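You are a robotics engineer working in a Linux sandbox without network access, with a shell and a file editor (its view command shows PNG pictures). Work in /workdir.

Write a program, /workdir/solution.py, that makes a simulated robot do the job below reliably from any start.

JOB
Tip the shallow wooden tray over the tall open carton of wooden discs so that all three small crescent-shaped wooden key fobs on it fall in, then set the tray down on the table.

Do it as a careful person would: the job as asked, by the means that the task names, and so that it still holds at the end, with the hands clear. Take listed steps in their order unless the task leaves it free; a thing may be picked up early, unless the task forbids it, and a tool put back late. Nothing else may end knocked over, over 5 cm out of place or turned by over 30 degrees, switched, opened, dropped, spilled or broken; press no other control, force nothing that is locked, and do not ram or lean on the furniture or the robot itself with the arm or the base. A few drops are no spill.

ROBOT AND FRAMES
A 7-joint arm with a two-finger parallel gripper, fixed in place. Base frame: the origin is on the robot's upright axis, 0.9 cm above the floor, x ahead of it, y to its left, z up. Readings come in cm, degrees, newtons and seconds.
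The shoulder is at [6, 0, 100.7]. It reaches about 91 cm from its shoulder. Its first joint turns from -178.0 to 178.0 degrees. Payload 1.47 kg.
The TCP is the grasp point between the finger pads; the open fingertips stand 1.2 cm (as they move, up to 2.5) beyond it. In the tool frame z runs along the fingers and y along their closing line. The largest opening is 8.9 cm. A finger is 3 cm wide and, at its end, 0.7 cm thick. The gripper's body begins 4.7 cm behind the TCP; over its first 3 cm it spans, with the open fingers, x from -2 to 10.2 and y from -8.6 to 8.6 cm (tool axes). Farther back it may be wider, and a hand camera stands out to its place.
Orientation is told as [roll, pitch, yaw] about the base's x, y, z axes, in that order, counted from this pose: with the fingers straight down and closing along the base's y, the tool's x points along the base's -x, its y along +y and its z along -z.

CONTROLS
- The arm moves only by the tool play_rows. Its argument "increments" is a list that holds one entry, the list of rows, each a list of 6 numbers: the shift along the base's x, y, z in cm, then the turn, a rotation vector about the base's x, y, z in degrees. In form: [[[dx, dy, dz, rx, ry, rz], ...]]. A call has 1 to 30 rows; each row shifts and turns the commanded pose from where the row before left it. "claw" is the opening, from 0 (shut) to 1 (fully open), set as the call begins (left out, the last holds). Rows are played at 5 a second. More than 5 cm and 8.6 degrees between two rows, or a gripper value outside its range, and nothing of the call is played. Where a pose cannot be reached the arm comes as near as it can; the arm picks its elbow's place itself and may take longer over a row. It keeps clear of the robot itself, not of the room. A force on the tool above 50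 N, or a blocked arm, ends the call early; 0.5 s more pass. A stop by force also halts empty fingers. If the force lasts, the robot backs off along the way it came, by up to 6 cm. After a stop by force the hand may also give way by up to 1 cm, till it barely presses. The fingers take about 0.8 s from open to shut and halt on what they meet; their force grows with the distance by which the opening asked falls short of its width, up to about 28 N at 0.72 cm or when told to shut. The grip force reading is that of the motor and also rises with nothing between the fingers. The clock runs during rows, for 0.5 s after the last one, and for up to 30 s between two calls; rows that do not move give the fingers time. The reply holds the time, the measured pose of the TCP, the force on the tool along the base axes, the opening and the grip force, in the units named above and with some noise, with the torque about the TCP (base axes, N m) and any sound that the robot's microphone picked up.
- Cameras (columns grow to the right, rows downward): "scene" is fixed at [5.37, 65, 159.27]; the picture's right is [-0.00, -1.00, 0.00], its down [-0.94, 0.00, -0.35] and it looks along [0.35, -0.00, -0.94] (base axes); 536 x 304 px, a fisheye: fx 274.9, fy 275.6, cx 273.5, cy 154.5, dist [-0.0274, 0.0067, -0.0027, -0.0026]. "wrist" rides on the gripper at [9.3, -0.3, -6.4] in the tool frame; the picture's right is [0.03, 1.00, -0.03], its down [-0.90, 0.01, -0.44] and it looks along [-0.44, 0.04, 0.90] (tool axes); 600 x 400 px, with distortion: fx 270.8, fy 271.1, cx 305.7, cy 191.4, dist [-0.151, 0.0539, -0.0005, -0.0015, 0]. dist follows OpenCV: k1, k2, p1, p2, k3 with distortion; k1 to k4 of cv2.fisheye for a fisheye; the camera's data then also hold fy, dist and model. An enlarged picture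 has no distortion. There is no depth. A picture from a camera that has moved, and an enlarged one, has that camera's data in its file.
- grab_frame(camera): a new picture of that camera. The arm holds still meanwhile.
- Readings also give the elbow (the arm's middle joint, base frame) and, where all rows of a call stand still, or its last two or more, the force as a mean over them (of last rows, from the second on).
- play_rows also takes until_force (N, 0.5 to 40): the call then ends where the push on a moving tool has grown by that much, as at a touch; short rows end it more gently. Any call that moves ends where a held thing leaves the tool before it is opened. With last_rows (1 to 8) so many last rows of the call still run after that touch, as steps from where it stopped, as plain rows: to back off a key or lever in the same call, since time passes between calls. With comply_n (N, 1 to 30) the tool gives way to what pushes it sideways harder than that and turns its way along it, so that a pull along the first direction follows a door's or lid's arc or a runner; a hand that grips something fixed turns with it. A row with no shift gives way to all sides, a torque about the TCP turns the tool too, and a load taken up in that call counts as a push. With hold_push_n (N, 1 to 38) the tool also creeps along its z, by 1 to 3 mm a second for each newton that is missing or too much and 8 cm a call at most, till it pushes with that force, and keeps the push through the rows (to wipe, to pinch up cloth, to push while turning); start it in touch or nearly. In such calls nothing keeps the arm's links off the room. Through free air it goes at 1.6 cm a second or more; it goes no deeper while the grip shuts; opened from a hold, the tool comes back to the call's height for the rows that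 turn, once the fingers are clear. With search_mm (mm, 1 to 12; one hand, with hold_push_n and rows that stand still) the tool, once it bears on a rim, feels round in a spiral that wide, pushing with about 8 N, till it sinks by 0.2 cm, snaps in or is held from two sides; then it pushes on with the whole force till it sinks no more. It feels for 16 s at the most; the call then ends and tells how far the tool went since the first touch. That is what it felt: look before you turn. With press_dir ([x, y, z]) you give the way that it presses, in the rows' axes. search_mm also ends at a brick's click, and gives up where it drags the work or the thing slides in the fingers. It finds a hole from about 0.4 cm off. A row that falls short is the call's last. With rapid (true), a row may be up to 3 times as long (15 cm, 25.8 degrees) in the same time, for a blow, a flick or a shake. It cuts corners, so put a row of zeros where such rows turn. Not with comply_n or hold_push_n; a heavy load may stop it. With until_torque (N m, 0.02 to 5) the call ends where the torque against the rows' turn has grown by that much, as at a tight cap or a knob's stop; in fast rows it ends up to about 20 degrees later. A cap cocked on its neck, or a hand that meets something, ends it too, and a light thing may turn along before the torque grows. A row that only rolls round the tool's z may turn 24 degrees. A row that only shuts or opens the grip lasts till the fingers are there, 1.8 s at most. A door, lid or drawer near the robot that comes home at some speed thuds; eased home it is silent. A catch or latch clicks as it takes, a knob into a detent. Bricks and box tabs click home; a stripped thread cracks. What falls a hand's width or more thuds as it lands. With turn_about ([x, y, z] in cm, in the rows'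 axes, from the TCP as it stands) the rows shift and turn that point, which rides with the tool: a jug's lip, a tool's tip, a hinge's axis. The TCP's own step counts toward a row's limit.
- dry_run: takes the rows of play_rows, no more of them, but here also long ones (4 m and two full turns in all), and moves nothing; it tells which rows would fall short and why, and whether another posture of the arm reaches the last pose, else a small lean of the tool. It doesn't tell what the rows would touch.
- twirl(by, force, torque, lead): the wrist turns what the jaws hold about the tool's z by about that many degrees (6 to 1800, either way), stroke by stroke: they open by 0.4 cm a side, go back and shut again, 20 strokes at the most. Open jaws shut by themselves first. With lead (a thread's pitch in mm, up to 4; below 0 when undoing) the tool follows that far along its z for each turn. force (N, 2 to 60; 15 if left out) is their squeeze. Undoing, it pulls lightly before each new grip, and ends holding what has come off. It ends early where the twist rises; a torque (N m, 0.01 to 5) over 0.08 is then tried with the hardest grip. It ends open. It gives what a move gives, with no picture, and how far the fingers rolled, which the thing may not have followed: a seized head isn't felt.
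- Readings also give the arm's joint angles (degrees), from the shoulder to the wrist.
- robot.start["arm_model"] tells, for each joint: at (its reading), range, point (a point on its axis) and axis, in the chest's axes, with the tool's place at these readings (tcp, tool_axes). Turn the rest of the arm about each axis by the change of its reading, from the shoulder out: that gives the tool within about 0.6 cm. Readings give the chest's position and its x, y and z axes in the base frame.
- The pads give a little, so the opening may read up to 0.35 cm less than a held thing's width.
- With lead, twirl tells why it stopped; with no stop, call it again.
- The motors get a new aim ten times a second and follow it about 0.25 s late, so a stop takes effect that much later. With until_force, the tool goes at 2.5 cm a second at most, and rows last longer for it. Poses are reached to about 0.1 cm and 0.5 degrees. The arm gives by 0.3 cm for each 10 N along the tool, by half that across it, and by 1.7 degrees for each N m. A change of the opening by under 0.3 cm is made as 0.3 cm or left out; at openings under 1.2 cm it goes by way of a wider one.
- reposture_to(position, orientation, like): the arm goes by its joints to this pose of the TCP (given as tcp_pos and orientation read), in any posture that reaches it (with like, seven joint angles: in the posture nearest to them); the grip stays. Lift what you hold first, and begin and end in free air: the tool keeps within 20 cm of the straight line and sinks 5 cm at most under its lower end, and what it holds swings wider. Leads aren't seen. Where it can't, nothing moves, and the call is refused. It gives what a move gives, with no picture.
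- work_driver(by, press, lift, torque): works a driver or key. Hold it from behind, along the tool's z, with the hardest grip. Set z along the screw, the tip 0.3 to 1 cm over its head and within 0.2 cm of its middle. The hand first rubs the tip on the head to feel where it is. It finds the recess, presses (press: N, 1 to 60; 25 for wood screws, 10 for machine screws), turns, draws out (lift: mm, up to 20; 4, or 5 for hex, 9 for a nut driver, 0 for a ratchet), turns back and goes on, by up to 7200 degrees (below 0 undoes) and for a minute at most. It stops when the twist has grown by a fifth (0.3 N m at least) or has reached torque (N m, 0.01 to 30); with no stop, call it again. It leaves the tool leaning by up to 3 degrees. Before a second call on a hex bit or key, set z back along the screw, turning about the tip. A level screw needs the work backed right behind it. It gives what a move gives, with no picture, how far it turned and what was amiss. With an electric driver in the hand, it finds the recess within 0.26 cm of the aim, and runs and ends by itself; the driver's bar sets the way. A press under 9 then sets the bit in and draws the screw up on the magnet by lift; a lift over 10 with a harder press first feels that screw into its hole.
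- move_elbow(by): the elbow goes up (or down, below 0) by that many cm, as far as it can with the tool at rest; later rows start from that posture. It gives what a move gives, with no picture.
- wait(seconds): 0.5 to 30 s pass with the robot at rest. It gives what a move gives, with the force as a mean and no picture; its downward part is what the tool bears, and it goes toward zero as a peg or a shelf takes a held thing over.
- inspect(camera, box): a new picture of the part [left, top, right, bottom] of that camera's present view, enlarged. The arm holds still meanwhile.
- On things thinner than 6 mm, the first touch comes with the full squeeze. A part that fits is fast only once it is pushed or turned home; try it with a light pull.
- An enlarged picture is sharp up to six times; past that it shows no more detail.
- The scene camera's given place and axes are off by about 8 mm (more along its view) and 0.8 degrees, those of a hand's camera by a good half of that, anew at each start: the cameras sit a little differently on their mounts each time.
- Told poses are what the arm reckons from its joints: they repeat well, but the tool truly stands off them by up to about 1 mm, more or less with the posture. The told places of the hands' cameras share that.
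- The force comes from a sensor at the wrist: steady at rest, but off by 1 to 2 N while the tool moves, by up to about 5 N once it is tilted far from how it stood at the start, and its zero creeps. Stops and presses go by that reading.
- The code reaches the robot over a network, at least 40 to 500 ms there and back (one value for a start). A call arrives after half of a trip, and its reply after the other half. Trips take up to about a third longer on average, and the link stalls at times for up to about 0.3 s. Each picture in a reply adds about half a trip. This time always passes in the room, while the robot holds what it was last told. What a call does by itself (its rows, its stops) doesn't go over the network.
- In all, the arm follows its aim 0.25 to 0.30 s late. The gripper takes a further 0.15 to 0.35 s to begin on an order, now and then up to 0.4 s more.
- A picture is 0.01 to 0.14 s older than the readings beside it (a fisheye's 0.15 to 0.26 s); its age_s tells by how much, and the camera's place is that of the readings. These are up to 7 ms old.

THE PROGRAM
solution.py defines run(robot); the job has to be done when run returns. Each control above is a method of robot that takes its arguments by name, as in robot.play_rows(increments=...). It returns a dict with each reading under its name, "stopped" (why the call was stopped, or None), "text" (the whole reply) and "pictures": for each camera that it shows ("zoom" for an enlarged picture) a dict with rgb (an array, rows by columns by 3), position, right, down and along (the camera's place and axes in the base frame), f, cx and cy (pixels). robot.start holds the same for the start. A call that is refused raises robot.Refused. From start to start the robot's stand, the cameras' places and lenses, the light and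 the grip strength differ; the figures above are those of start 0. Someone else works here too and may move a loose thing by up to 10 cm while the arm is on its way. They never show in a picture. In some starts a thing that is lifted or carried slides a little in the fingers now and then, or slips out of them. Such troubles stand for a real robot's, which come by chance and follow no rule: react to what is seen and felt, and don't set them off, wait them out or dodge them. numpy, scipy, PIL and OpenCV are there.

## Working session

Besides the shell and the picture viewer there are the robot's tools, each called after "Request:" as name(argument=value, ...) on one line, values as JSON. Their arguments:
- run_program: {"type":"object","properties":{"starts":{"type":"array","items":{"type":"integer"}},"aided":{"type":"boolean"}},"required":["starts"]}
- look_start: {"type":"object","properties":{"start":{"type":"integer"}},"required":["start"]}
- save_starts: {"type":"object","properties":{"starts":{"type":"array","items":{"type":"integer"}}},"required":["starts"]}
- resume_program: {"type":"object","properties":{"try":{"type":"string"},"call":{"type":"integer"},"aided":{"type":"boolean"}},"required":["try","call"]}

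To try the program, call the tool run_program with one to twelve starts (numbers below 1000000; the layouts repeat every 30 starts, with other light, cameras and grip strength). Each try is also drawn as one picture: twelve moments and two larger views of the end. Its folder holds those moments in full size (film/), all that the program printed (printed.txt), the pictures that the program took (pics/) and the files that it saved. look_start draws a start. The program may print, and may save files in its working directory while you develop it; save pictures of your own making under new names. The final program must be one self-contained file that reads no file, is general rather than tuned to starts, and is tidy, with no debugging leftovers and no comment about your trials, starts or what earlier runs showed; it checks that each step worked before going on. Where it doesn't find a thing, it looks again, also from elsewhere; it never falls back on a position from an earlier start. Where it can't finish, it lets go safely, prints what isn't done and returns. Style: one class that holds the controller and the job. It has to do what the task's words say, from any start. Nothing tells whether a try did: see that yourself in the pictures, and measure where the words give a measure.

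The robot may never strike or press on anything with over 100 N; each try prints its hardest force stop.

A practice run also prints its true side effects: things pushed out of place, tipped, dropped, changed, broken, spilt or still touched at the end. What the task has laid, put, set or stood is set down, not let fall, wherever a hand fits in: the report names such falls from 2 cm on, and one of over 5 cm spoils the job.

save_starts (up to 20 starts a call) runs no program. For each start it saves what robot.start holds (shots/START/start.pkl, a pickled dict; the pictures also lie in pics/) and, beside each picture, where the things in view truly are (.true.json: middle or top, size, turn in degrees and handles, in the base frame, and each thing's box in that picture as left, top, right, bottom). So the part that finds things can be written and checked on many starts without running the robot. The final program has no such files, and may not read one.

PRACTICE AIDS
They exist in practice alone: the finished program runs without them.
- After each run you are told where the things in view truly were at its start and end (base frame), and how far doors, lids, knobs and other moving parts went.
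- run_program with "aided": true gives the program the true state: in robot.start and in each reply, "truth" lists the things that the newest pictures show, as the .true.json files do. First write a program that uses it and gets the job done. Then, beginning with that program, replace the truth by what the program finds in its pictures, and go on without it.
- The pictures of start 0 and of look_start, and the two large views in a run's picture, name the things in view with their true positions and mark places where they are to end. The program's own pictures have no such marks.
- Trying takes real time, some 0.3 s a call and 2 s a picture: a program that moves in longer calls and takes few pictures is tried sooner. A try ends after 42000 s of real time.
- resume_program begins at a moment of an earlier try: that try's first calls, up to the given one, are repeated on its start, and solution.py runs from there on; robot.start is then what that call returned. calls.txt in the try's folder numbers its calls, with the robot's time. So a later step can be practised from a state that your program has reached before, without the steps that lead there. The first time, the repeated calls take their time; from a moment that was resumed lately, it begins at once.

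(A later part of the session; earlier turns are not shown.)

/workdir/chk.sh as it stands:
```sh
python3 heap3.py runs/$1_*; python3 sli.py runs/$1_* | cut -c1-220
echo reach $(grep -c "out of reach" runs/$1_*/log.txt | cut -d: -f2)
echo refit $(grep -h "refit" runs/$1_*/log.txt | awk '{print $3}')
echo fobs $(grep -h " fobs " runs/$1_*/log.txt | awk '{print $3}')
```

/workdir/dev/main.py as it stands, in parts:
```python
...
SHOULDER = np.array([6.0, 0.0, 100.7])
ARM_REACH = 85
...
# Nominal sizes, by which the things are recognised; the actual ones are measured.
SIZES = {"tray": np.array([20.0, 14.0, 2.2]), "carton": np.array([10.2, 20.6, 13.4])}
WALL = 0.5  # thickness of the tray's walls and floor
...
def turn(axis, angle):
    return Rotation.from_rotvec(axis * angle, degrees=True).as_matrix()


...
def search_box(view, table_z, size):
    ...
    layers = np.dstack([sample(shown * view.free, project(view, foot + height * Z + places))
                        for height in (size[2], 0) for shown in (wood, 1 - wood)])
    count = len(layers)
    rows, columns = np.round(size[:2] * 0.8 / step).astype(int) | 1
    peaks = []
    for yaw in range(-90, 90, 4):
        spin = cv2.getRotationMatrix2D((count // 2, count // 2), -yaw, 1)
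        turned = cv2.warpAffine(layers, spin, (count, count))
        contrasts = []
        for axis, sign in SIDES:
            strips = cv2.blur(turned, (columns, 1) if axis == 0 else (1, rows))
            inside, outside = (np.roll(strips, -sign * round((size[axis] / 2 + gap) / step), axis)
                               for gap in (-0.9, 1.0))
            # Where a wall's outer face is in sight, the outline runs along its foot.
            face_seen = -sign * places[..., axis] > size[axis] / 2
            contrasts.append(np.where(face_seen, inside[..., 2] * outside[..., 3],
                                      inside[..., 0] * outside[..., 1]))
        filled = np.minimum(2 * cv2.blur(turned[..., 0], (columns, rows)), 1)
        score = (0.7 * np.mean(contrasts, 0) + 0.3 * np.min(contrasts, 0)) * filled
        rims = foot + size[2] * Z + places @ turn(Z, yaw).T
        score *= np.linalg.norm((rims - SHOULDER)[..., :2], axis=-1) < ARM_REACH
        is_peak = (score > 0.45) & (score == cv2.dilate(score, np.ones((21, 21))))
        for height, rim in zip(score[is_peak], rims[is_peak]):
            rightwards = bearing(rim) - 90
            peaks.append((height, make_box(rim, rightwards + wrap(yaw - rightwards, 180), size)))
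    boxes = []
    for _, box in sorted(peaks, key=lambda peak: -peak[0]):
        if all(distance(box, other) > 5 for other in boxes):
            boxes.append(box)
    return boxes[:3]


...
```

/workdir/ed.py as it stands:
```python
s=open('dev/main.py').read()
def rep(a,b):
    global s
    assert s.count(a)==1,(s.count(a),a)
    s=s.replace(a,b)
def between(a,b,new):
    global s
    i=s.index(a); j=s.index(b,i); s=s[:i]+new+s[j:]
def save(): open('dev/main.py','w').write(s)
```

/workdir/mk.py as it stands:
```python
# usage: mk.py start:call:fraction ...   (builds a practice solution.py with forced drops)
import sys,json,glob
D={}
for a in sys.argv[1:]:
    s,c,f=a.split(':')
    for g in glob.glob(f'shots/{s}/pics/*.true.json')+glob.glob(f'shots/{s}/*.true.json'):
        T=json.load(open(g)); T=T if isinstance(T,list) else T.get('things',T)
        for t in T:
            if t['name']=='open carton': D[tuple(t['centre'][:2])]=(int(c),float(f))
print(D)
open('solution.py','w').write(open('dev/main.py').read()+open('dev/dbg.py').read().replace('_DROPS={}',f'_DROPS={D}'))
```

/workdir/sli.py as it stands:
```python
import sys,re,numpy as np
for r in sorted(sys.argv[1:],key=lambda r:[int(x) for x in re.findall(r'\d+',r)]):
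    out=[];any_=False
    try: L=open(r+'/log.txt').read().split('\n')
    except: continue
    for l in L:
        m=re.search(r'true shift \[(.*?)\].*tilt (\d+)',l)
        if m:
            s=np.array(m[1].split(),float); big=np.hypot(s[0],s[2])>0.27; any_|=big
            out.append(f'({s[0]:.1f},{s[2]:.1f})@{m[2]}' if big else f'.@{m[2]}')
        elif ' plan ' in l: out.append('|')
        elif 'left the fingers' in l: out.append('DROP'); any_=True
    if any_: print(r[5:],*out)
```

View /workdir/m.png

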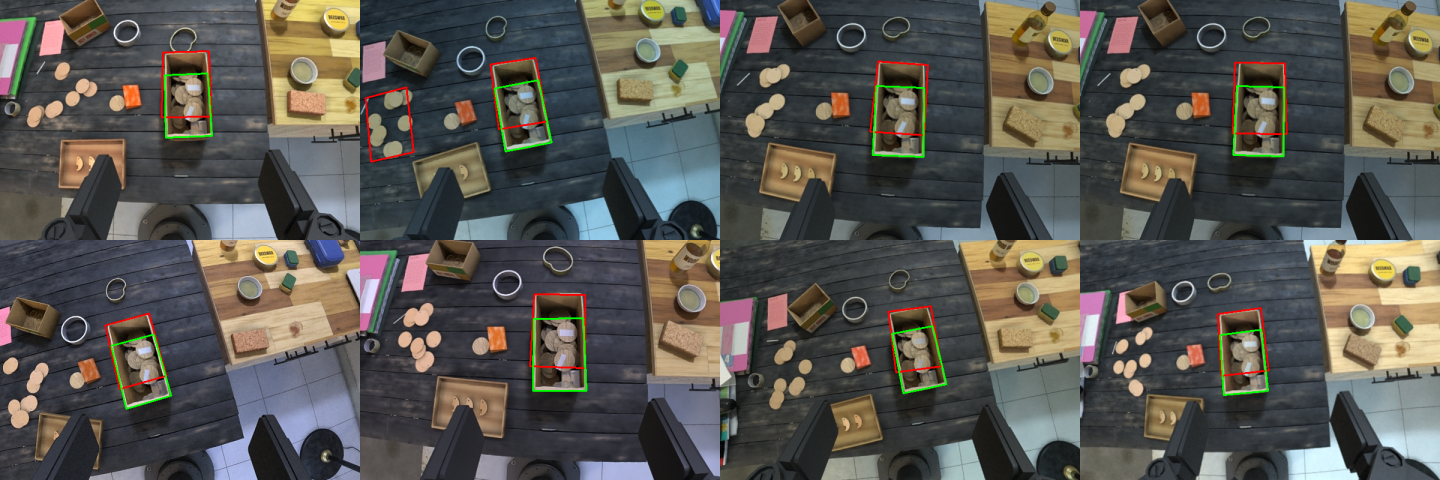

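```bash
cd /workdir && cat > e9.py <<'EOF'
from ed import *
rep('''SIZES = {"tray": np.array([20.0, 14.0, 2.2]), "carton": np.array([10.2, 20.6, 13.4])}''','''SIZES = {"carton": np.array([10.2, 20.6, 13.4]), "tray": np.array([20.0, 14.0, 2.2])}''')
rep('''        contrasts = []
''','''        rims = foot + size[2] * Z + places @ turn(Z, yaw).T
        possible = np.hypot(rims[..., 0] - SHOULDER[0], rims[..., 1] - SHOULDER[1]) < ARM_REACH
        contrasts = []
''')
rep('''                                      inside[..., 0] * outside[..., 1]))
''','''                                      inside[..., 0] * outside[..., 1]))
            possible &= np.where(face_seen, outside[..., 2], outside[..., 0]) < 0.85
''')
between('''        score = (0.7 * np.mean(contrasts''','''        for height, rim in zip(''','''        score = (0.7 * np.mean(contrasts, 0) + 0.3 * np.min(contrasts, 0)) * filled * possible
        is_peak = (score > 0.45) & (score == cv2.dilate(score, np.ones((21, 21))))
''')
rep('for height, rim in zip(score','for peak, rim in zip(score')
rep('peaks.append((height, make_box','peaks.append((peak, make_box')
save()
EOF
python3 e9.py; sed -n '/^def search_box/,/^def trace_outline/p' dev/main.py; python3 t15.py main runs/02[0-3]_* runs/03[1235]_*
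```

```text
def search_box(view, table_z, size):
    """The likely places within reach of a wood-coloured box of this size, the likeliest first."""
    step, reach = 0.5, min(62, round(1.2 * (view.eye[2] - table_z)))
    foot = np.array([view.eye[0], view.eye[1], table_z])
    places = level_grid(np.zeros(3), 0, reach, reach, step)
    wood = wood_map(view)
    layers = np.dstack([sample(shown * view.free, project(view, foot + height * Z + places))
                        for height in (size[2], 0) for shown in (wood, 1 - wood)])
    count = len(layers)
    rows, columns = np.round(size[:2] * 0.8 / step).astype(int) | 1
    peaks = []
    for yaw in range(-90, 90, 4):
        spin = cv2.getRotationMatrix2D((count // 2, count // 2), -yaw, 1)
        turned = cv2.warpAffine(layers, spin, (count, count))
        rims = foot + size[2] * Z + places @ turn(Z, yaw).T
        possible = np.hypot(rims[..., 0] - SHOULDER[0], rims[..., 1] - SHOULDER[1]) < ARM_REACH
        contrasts = []
        for axis, sign in SIDES:
            strips = cv2.blur(turned, (columns, 1) if axis == 0 else (1, rows))
            inside, outside = (np.roll(strips, -sign * round((size[axis] / 2 + gap) / step), axis)
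                               for gap in (-0.9, 1.0))
            # Where a wall's outer face is in sight, the outline runs along its foot.
            face_seen = -sign * places[..., axis] > size[axis] / 2
            contrasts.append(np.where(face_seen, inside[..., 2] * outside[..., 3],
                                      inside[..., 0] * outside[..., 1]))
            possible &= np.where(face_seen, outside[..., 2], outside[..., 0]) < 0.85
        filled = np.minimum(2 * cv2.blur(turned[..., 0], (columns, rows)), 1)
        score = (0.7 * np.mean(contrasts, 0) + 0.3 * np.min(contrasts, 0)) * filled * possible
        is_peak = (score > 0.45) & (score == cv2.dilate(score, np.ones((21, 21))))
        for peak, rim in zip(score[is_peak], rims[is_peak]):
            rightwards = bearing(rim) - 90
            peaks.append((peak, make_box(rim, rightwards + wrap(yaw - rightwards, 180), size)))
    boxes = []
    for _, box in sorted(peaks, key=lambda peak: -peak[0]):
        if all(distance(box, other) > 5 for other in boxes):
            boxes.append(box)
    return boxes[:3]


def trace_outline(view, box, span):
tray far 401 found 161 false []  0.3
tray near 210 found 210 false [] [] 0.1
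carton far 401 found 199 false []  0.3
carton near 275 found 275 false [] [] 0.19
```

```bash
cd /workdir && awk 'length>100' dev/main.py; cp dev/main.py dev/main_v8.py; python3 mk.py; sh chk.sh 035 2>&1 | grep -E "narr" | cut -c1-120
```

```text
{}
035_start92  narr 0.0/2/0 wide 0.2/8/0  other 0.1/2/0 [ 2.7 -6.8 -6.4] [ 3.8 -4.3 -6.2] [ 3.7  1.5 -5.7]
035_start93  narr 0.3/2/1 wide 0.3/6/1  other 0.2/2/1 [ 2.3 -8.5 -7. ] [ 3.7 -5.4 -6.4] [ 3.5 -0.3 -5.7]
035_start94  narr 0.4/2/1 wide 0.3/6/0  other 0.1/2/0 [ 3.7 -1.7 -5.9] [ 3.7 -5.9 -6.5] [ 1.2 -0.2 -4.9]
035_start95  narr 0.2/1/2 wide 0.4/2/1  other 0.1/1/1 [ 3.1 -4.8 -5.7] [ 2.6 -6.7 -6.4] [ 1.9 -0.7 -5. ]
035_start96  narr 0.2/2/1 wide 0.3/8/0  other 0.2/2/0 [ 2.1 -2.7 -5.3] [ 3.8 -3.8 -6.1] [ 3.7  2.5 -5.7]
035_start97  narr 0.1/0/0 wide 0.4/3/2  other 0.1/1/0 [ 2.6 -2.  -5.3] [ 2.7 -4.7 -5.9] [ 0.7 -0.2 -4.7]
035_start98  narr 0.3/1/2 wide 0.1/1/0  other 0.1/1/0 [ 3.  -0.2 -5.1] [ 3.6 -6.3 -6.4] [ 0.8 -0.6 -4. ]
035_start99  narr 0.1/1/0 wide 0.3/1/1  other 0.1/1/0 [ 1.9 -4.6 -5.6] [ 3.7 -4.5 -6.2] [ 1.8 -1.9 -5. ]
035_start100  narr 0.1/2/0 wide 0.6/8/0  other 0.1/2/0 [ 2.4 -2.2 -5.2] [ 3.7 -3.7 -6.1] [ 3.2  0.1 -5.1]
035_start101  narr 0.0/0/1 wide 0.2/1/0  other 0.1/1/0 [ 3.  -0.8 -5.3] [ 2.6 -3.7 -5.7] [ 1.4 -0.4 -4.3]
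035_start102  narr 0.2/2/1 wide 0.1/3/1  other 0.1/2/0 [ 2.7 -3.2 -5.6] [ 3.6 -5.5 -6.4] [ 2.4 -0.8 -5. ]
035_start103  narr 0.1/0/0  other 0.1/0/1
```

Request:
run_program(starts=[103,104,105,106,107,108,109,110,111,112,113,114], aided=true)

```text
start 103: the program ran to its end; ended at 101 s after 65 calls; force stops 0; side effects: none; picture: runs/036_start103/film.png
truly, at the start (base frame, cm): wooden drying tray middle [18.3, 49.6, 77.8], turned -33.0 degrees; open carton middle [48.1, 42.3, 83.4], turned -41.0 degrees; wooden key fob middle [18.4, 49.6, 77.6], turned 57.0 degrees; wooden key fob middle [15.1, 51.7, 77.6], turned 57.0 degrees; wooden key fob middle [21.8, 47.4, 77.6], turned 57.0 degrees
truly, at the end (base frame, cm): wooden drying tray middle [18.0, 49.8, 77.8], turned -33.0 degrees; open carton middle [48.1, 42.3, 83.4], turned -41.0 degrees; wooden key fob middle [44.9, 34.9, 83.7], turned 4.0 degrees; wooden key fob middle [48.2, 36.8, 83.9], turned 49.0 degrees; wooden key fob middle [50.2, 39.2, 84.3], turned 23.0 degrees
Done: the fobs are tipped into the carton and the tray is on the table.

start 104: the program ran to its end; ended at 104 s after 63 calls; force stops 0; side effects: none; picture: runs/036_start104/film.png
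truly, at the start (base frame, cm): wooden drying tray middle [29.0, 49.9, 78.6], turned -65.0 degrees; open carton middle [57.0, 41.4, 84.3], turned -46.0 degrees; wooden key fob middle [29.1, 49.8, 78.4], turned 25.0 degrees; wooden key fob middle [27.4, 53.4, 78.4], turned 25.0 degrees; wooden key fob middle [30.8, 46.2, 78.4], turned 25.0 degrees
truly, at the end (base frame, cm): wooden drying tray middle [29.0, 50.0, 78.6], turned -65.0 degrees; open carton middle [57.0, 41.4, 84.3], turned -46.0 degrees
Done: the fobs are tipped into the carton and the tray is on the table.

start 105: the program ran to its end; ended at 97 s after 63 calls; force stops 0; side effects: none; picture: runs/036_start105/film.png
truly, at the start (base frame, cm): wooden drying tray middle [19.7, 53.0, 79.5], turned -24.0 degrees; open carton middle [47.9, 50.6, 85.1], turned -39.0 degrees; wooden key fob middle [19.8, 53.0, 79.3], turned 66.0 degrees; wooden key fob middle [16.1, 54.6, 79.3], turned 66.0 degrees; wooden key fob middle [23.4, 51.4, 79.3], turned 66.0 degrees; white tape strip middle [45.7, 47.3, 86.5], turned 27.0 degrees; narrow-taped wooden blank middle [46.5, 47.1, 86.1], turned -39.0 degrees; wooden blank middle [47.8, 46.8, 85.5], turned -1.0 degrees
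truly, at the end (base frame, cm): wooden drying tray middle [19.8, 53.3, 79.5], turned -24.0 degrees; open carton middle [47.9, 50.6, 85.1], turned -39.0 degrees; wooden key fob middle [48.3, 47.1, 86.4], turned -12.0 degrees; wooden key fob middle [47.2, 45.0, 85.7], turned -62.0 degrees; wooden key fob middle [48.1, 49.5, 87.1], turned 51.0 degrees
Done: the fobs are tipped into the carton and the tray is on the table.

start 106: the program ran to its end; ended at 99 s after 65 calls; force stops 0; side effects: none; picture: runs/036_start106/film.png
truly, at the start (base frame, cm): wooden drying tray middle [24.0, 49.4, 78.5], turned -47.0 degrees; open carton middle [52.3, 44.9, 84.1], turned -41.0 degrees; wooden key fob middle [24.1, 49.3, 78.3], turned 43.0 degrees; wooden key fob middle [21.4, 52.3, 78.3], turned 43.0 degrees; wooden key fob middle [26.8, 46.4, 78.3], turned 43.0 degrees
truly, at the end (base frame, cm): wooden drying tray middle [24.0, 49.5, 78.5], turned -47.0 degrees; open carton middle [52.3, 44.9, 84.1], turned -41.0 degrees; wooden key fob middle [48.8, 37.9, 84.3], turned 10.0 degrees; wooden key fob middle [50.7, 37.3, 83.8], turned 49.0 degrees; wooden key fob middle [55.5, 43.0, 85.0], turned 50.0 degrees
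Done: the fobs are tipped into the carton and the tray is on the table.

start 107: the program ran to its end; ended at 108 s after 70 calls; force stops 0; side effects: none; picture: runs/036_start107/film.png
truly, at the start (base frame, cm): wooden drying tray middle [19.9, 46.6, 79.5], turned -55.0 degrees; open carton middle [52.3, 39.6, 85.1], turned -42.0 degrees; wooden key fob middle [19.9, 46.5, 79.3], turned 35.0 degrees; wooden key fob middle [17.6, 49.8, 79.3], turned 35.0 degrees; wooden key fob middle [22.2, 43.2, 79.3], turned 35.0 degrees
truly, at the end (base frame, cm): wooden drying tray middle [19.8, 46.5, 79.5], turned -54.0 degrees; open carton middle [52.3, 39.6, 85.1], turned -42.0 degrees
Done: the fobs are tipped into the carton and the tray is on the table.

start 108: the program ran to its end; ended at 104 s after 70 calls; force stops 0; side effects: none; picture: runs/036_start108/film.png
truly, at the start (base frame, cm): wooden drying tray middle [24.5, 48.3, 79.6], turned -46.0 degrees; open carton middle [51.9, 43.4, 85.2], turned -42.0 degrees; wooden key fob middle [24.6, 48.3, 79.4], turned 44.0 degrees; wooden key fob middle [21.8, 51.2, 79.4], turned 44.0 degrees; wooden key fob middle [27.3, 45.4, 79.4], turned 44.0 degrees; white tape strip middle [49.6, 40.3, 86.6], turned 24.0 degrees; narrow-taped wooden blank middle [50.4, 40.0, 86.2], turned -42.0 degrees; wooden blank middle [51.7, 39.6, 85.6], turned -4.0 degrees
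truly, at the end (base frame, cm): wooden drying tray middle [24.6, 48.3, 79.6], turned -46.0 degrees; open carton middle [51.9, 43.4, 85.2], turned -42.0 degrees; wooden key fob middle [51.7, 38.3, 85.9], turned -76.0 degrees; wooden key fob middle [48.5, 37.3, 85.4], turned -16.0 degrees
Done: the fobs are tipped into the carton and the tray is on the table.

start 109: the program ran to its end; ended at 298 s after 177 calls; force stops 0; side effects: none; picture: runs/036_start109/film.png
truly, at the start (base frame, cm): wooden drying tray middle [20.3, 48.7, 79.3], turned -43.0 degrees; open carton middle [51.4, 38.9, 84.9], turned -47.0 degrees; wooden key fob middle [20.4, 48.7, 79.1], turned 47.0 degrees; wooden key fob middle [17.4, 51.4, 79.1], turned 47.0 degrees; wooden key fob middle [23.3, 46.0, 79.1], turned 47.0 degrees
truly, at the end (base frame, cm): wooden drying tray middle [20.1, 49.1, 79.3], turned -44.0 degrees; open carton middle [51.4, 38.9, 84.9], turned -47.0 degrees; wooden key fob middle [50.1, 35.1, 86.2], turned 37.0 degrees; wooden key fob middle [51.4, 33.8, 85.5], turned 43.0 degrees; wooden key fob middle [54.2, 36.8, 86.0], turned 34.0 degrees
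Trouble: the tray has slid in the fingers.
Trouble: the tray isn't where it was.
Trouble: the tray isn't where it was.
Trouble: the tray isn't where it was.
Trouble: the tray isn't where it was.
Trouble: the tray isn't where it was.
Trouble: the tray has slid in the fingers.
Done: the fobs are tipped into the carton and the tray is on the table.

start 110: the program ran to its end; ended at 93 s after 56 calls; force stops 0; side effects: none; picture: runs/036_start110/film.png
truly, at the start (base frame, cm): wooden drying tray middle [16.0, 49.3, 77.6], turned -24.0 degrees; open carton middle [43.8, 47.5, 83.2], turned -36.0 degrees; wooden key fob middle [16.1, 49.3, 77.4], turned 66.0 degrees; wooden key fob middle [12.4, 50.9, 77.4], turned 66.0 degrees; wooden key fob middle [19.7, 47.7, 77.4], turned 66.0 degrees
truly, at the end (base frame, cm): wooden drying tray middle [16.0, 49.7, 77.6], turned -24.0 degrees; open carton middle [43.8, 47.5, 83.2], turned -36.0 degrees; wooden key fob middle [44.3, 44.4, 84.7], turned 38.0 degrees; wooden key fob middle [45.2, 44.5, 85.5], turned 37.0 degrees
Done: the fobs are tipped into the carton and the tray is on the table.

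start 111: the program ran to its end; ended at 106 s after 63 calls; force stops 0; side effects: none; picture: runs/036_start111/film.png
truly, at the start (base frame, cm): wooden drying tray middle [22.4, 49.4, 78.4], turned -70.0 degrees; open carton middle [51.5, 38.5, 84.0], turned -49.0 degrees; wooden key fob middle [22.5, 49.3, 78.2], turned 20.0 degrees; wooden key fob middle [21.1, 53.1, 78.2], turned 20.0 degrees; wooden key fob middle [23.8, 45.6, 78.2], turned 20.0 degrees
truly, at the end (base frame, cm): wooden drying tray middle [22.4, 49.5, 78.4], turned -70.0 degrees; open carton middle [51.5, 38.5, 84.0], turned -49.0 degrees
Done: the fobs are tipped into the carton and the tray is on the table.

start 112: the program ran to its end; ended at 99 s after 70 calls; force stops 0; side effects: none; picture: runs/036_start112/film.png
truly, at the start (base frame, cm): wooden drying tray middle [26.6, 43.9, 79.3], turned -39.0 degrees; open carton middle [55.8, 38.5, 84.9], turned -44.0 degrees; wooden key fob middle [26.7, 43.8, 79.1], turned 51.0 degrees; wooden key fob middle [23.6, 46.4, 79.1], turned 51.0 degrees; wooden key fob middle [29.8, 41.3, 79.1], turned 51.0 degrees; white tape strip middle [53.3, 35.5, 86.3], turned 21.0 degrees; narrow-taped wooden blank middle [54.1, 35.1, 85.9], turned -44.0 degrees; wooden blank middle [55.4, 34.8, 85.3], turned -6.0 degrees; wooden blank middle [55.6, 35.8, 85.4], turned 26.0 degrees; wooden blank middle [51.3, 37.7, 83.6], turned 52.0 degrees; wooden blank middle [56.6, 36.6, 85.2], turned 91.0 degrees; wooden blank middle [55.9, 39.9, 85.7], turned 163.0 degrees; wooden blank middle [56.7, 37.9, 85.4], turned 30.0 degrees; wooden blank middle [55.5, 37.6, 84.2], turned 12.0 degrees; shrink-wrapped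 fob pack middle [52.2, 31.1, 81.4], turned -44.0 degrees; white tape strip middle [59.0, 39.3, 86.3], turned -42.0 degrees
truly, at the end (base frame, cm): wooden drying tray middle [26.7, 44.0, 79.3], turned -39.0 degrees; open carton middle [55.8, 38.5, 84.9], turned -44.0 degrees
Done: the fobs are tipped into the carton and the tray is on the table.

start 113: the program ran to its end; ended at 199 s after 117 calls; force stops 0; side effects: none; picture: runs/036_start113/film.png
truly, at the start (base frame, cm): wooden drying tray middle [33.8, 48.2, 78.4], turned -63.0 degrees; open carton middle [60.3, 40.3, 84.0], turned -48.0 degrees; wooden key fob middle [33.8, 48.1, 78.2], turned 27.0 degrees; wooden key fob middle [32.0, 51.7, 78.2], turned 27.0 degrees; wooden key fob middle [35.6, 44.6, 78.2], turned 27.0 degrees
truly, at the end (base frame, cm): wooden drying tray middle [33.8, 48.3, 78.4], turned -63.0 degrees; open carton middle [60.3, 40.3, 84.0], turned -48.0 degrees; wooden key fob middle [59.8, 36.3, 85.2], turned -39.0 degrees; wooden key fob middle [58.5, 34.8, 84.7], turned -62.0 degrees; wooden key fob middle [61.7, 37.3, 85.2], turned -20.0 degrees
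Trouble: the arm fell short of a pose.
Trouble: the tray isn't where it was.
Not done: only 0 fobs were seen on the tray before it was tipped.

start 114: the program ran to its end; ended at 92 s after 57 calls; force stops 0; side effects: none; picture: runs/036_start114/film.png
truly, at the start (base frame, cm): wooden drying tray middle [20.0, 49.8, 79.2], turned -48.0 degrees; open carton middle [50.0, 45.4, 84.9], turned -41.0 degrees; wooden key fob middle [20.1, 49.7, 79.0], turned 42.0 degrees; wooden key fob middle [17.4, 52.7, 79.0], turned 42.0 degrees; wooden key fob middle [22.7, 46.7, 79.0], turned 42.0 degrees
truly, at the end (base frame, cm): wooden drying tray middle [19.9, 49.9, 79.2], turned -49.0 degrees; open carton middle [50.0, 45.4, 84.9], turned -41.0 degrees; wooden key fob middle [49.1, 40.4, 85.8], turned -15.0 degrees; wooden key fob middle [49.9, 44.4, 87.4], turned 49.0 degrees
Done: the fobs are tipped into the carton and the tray is on the table.
```

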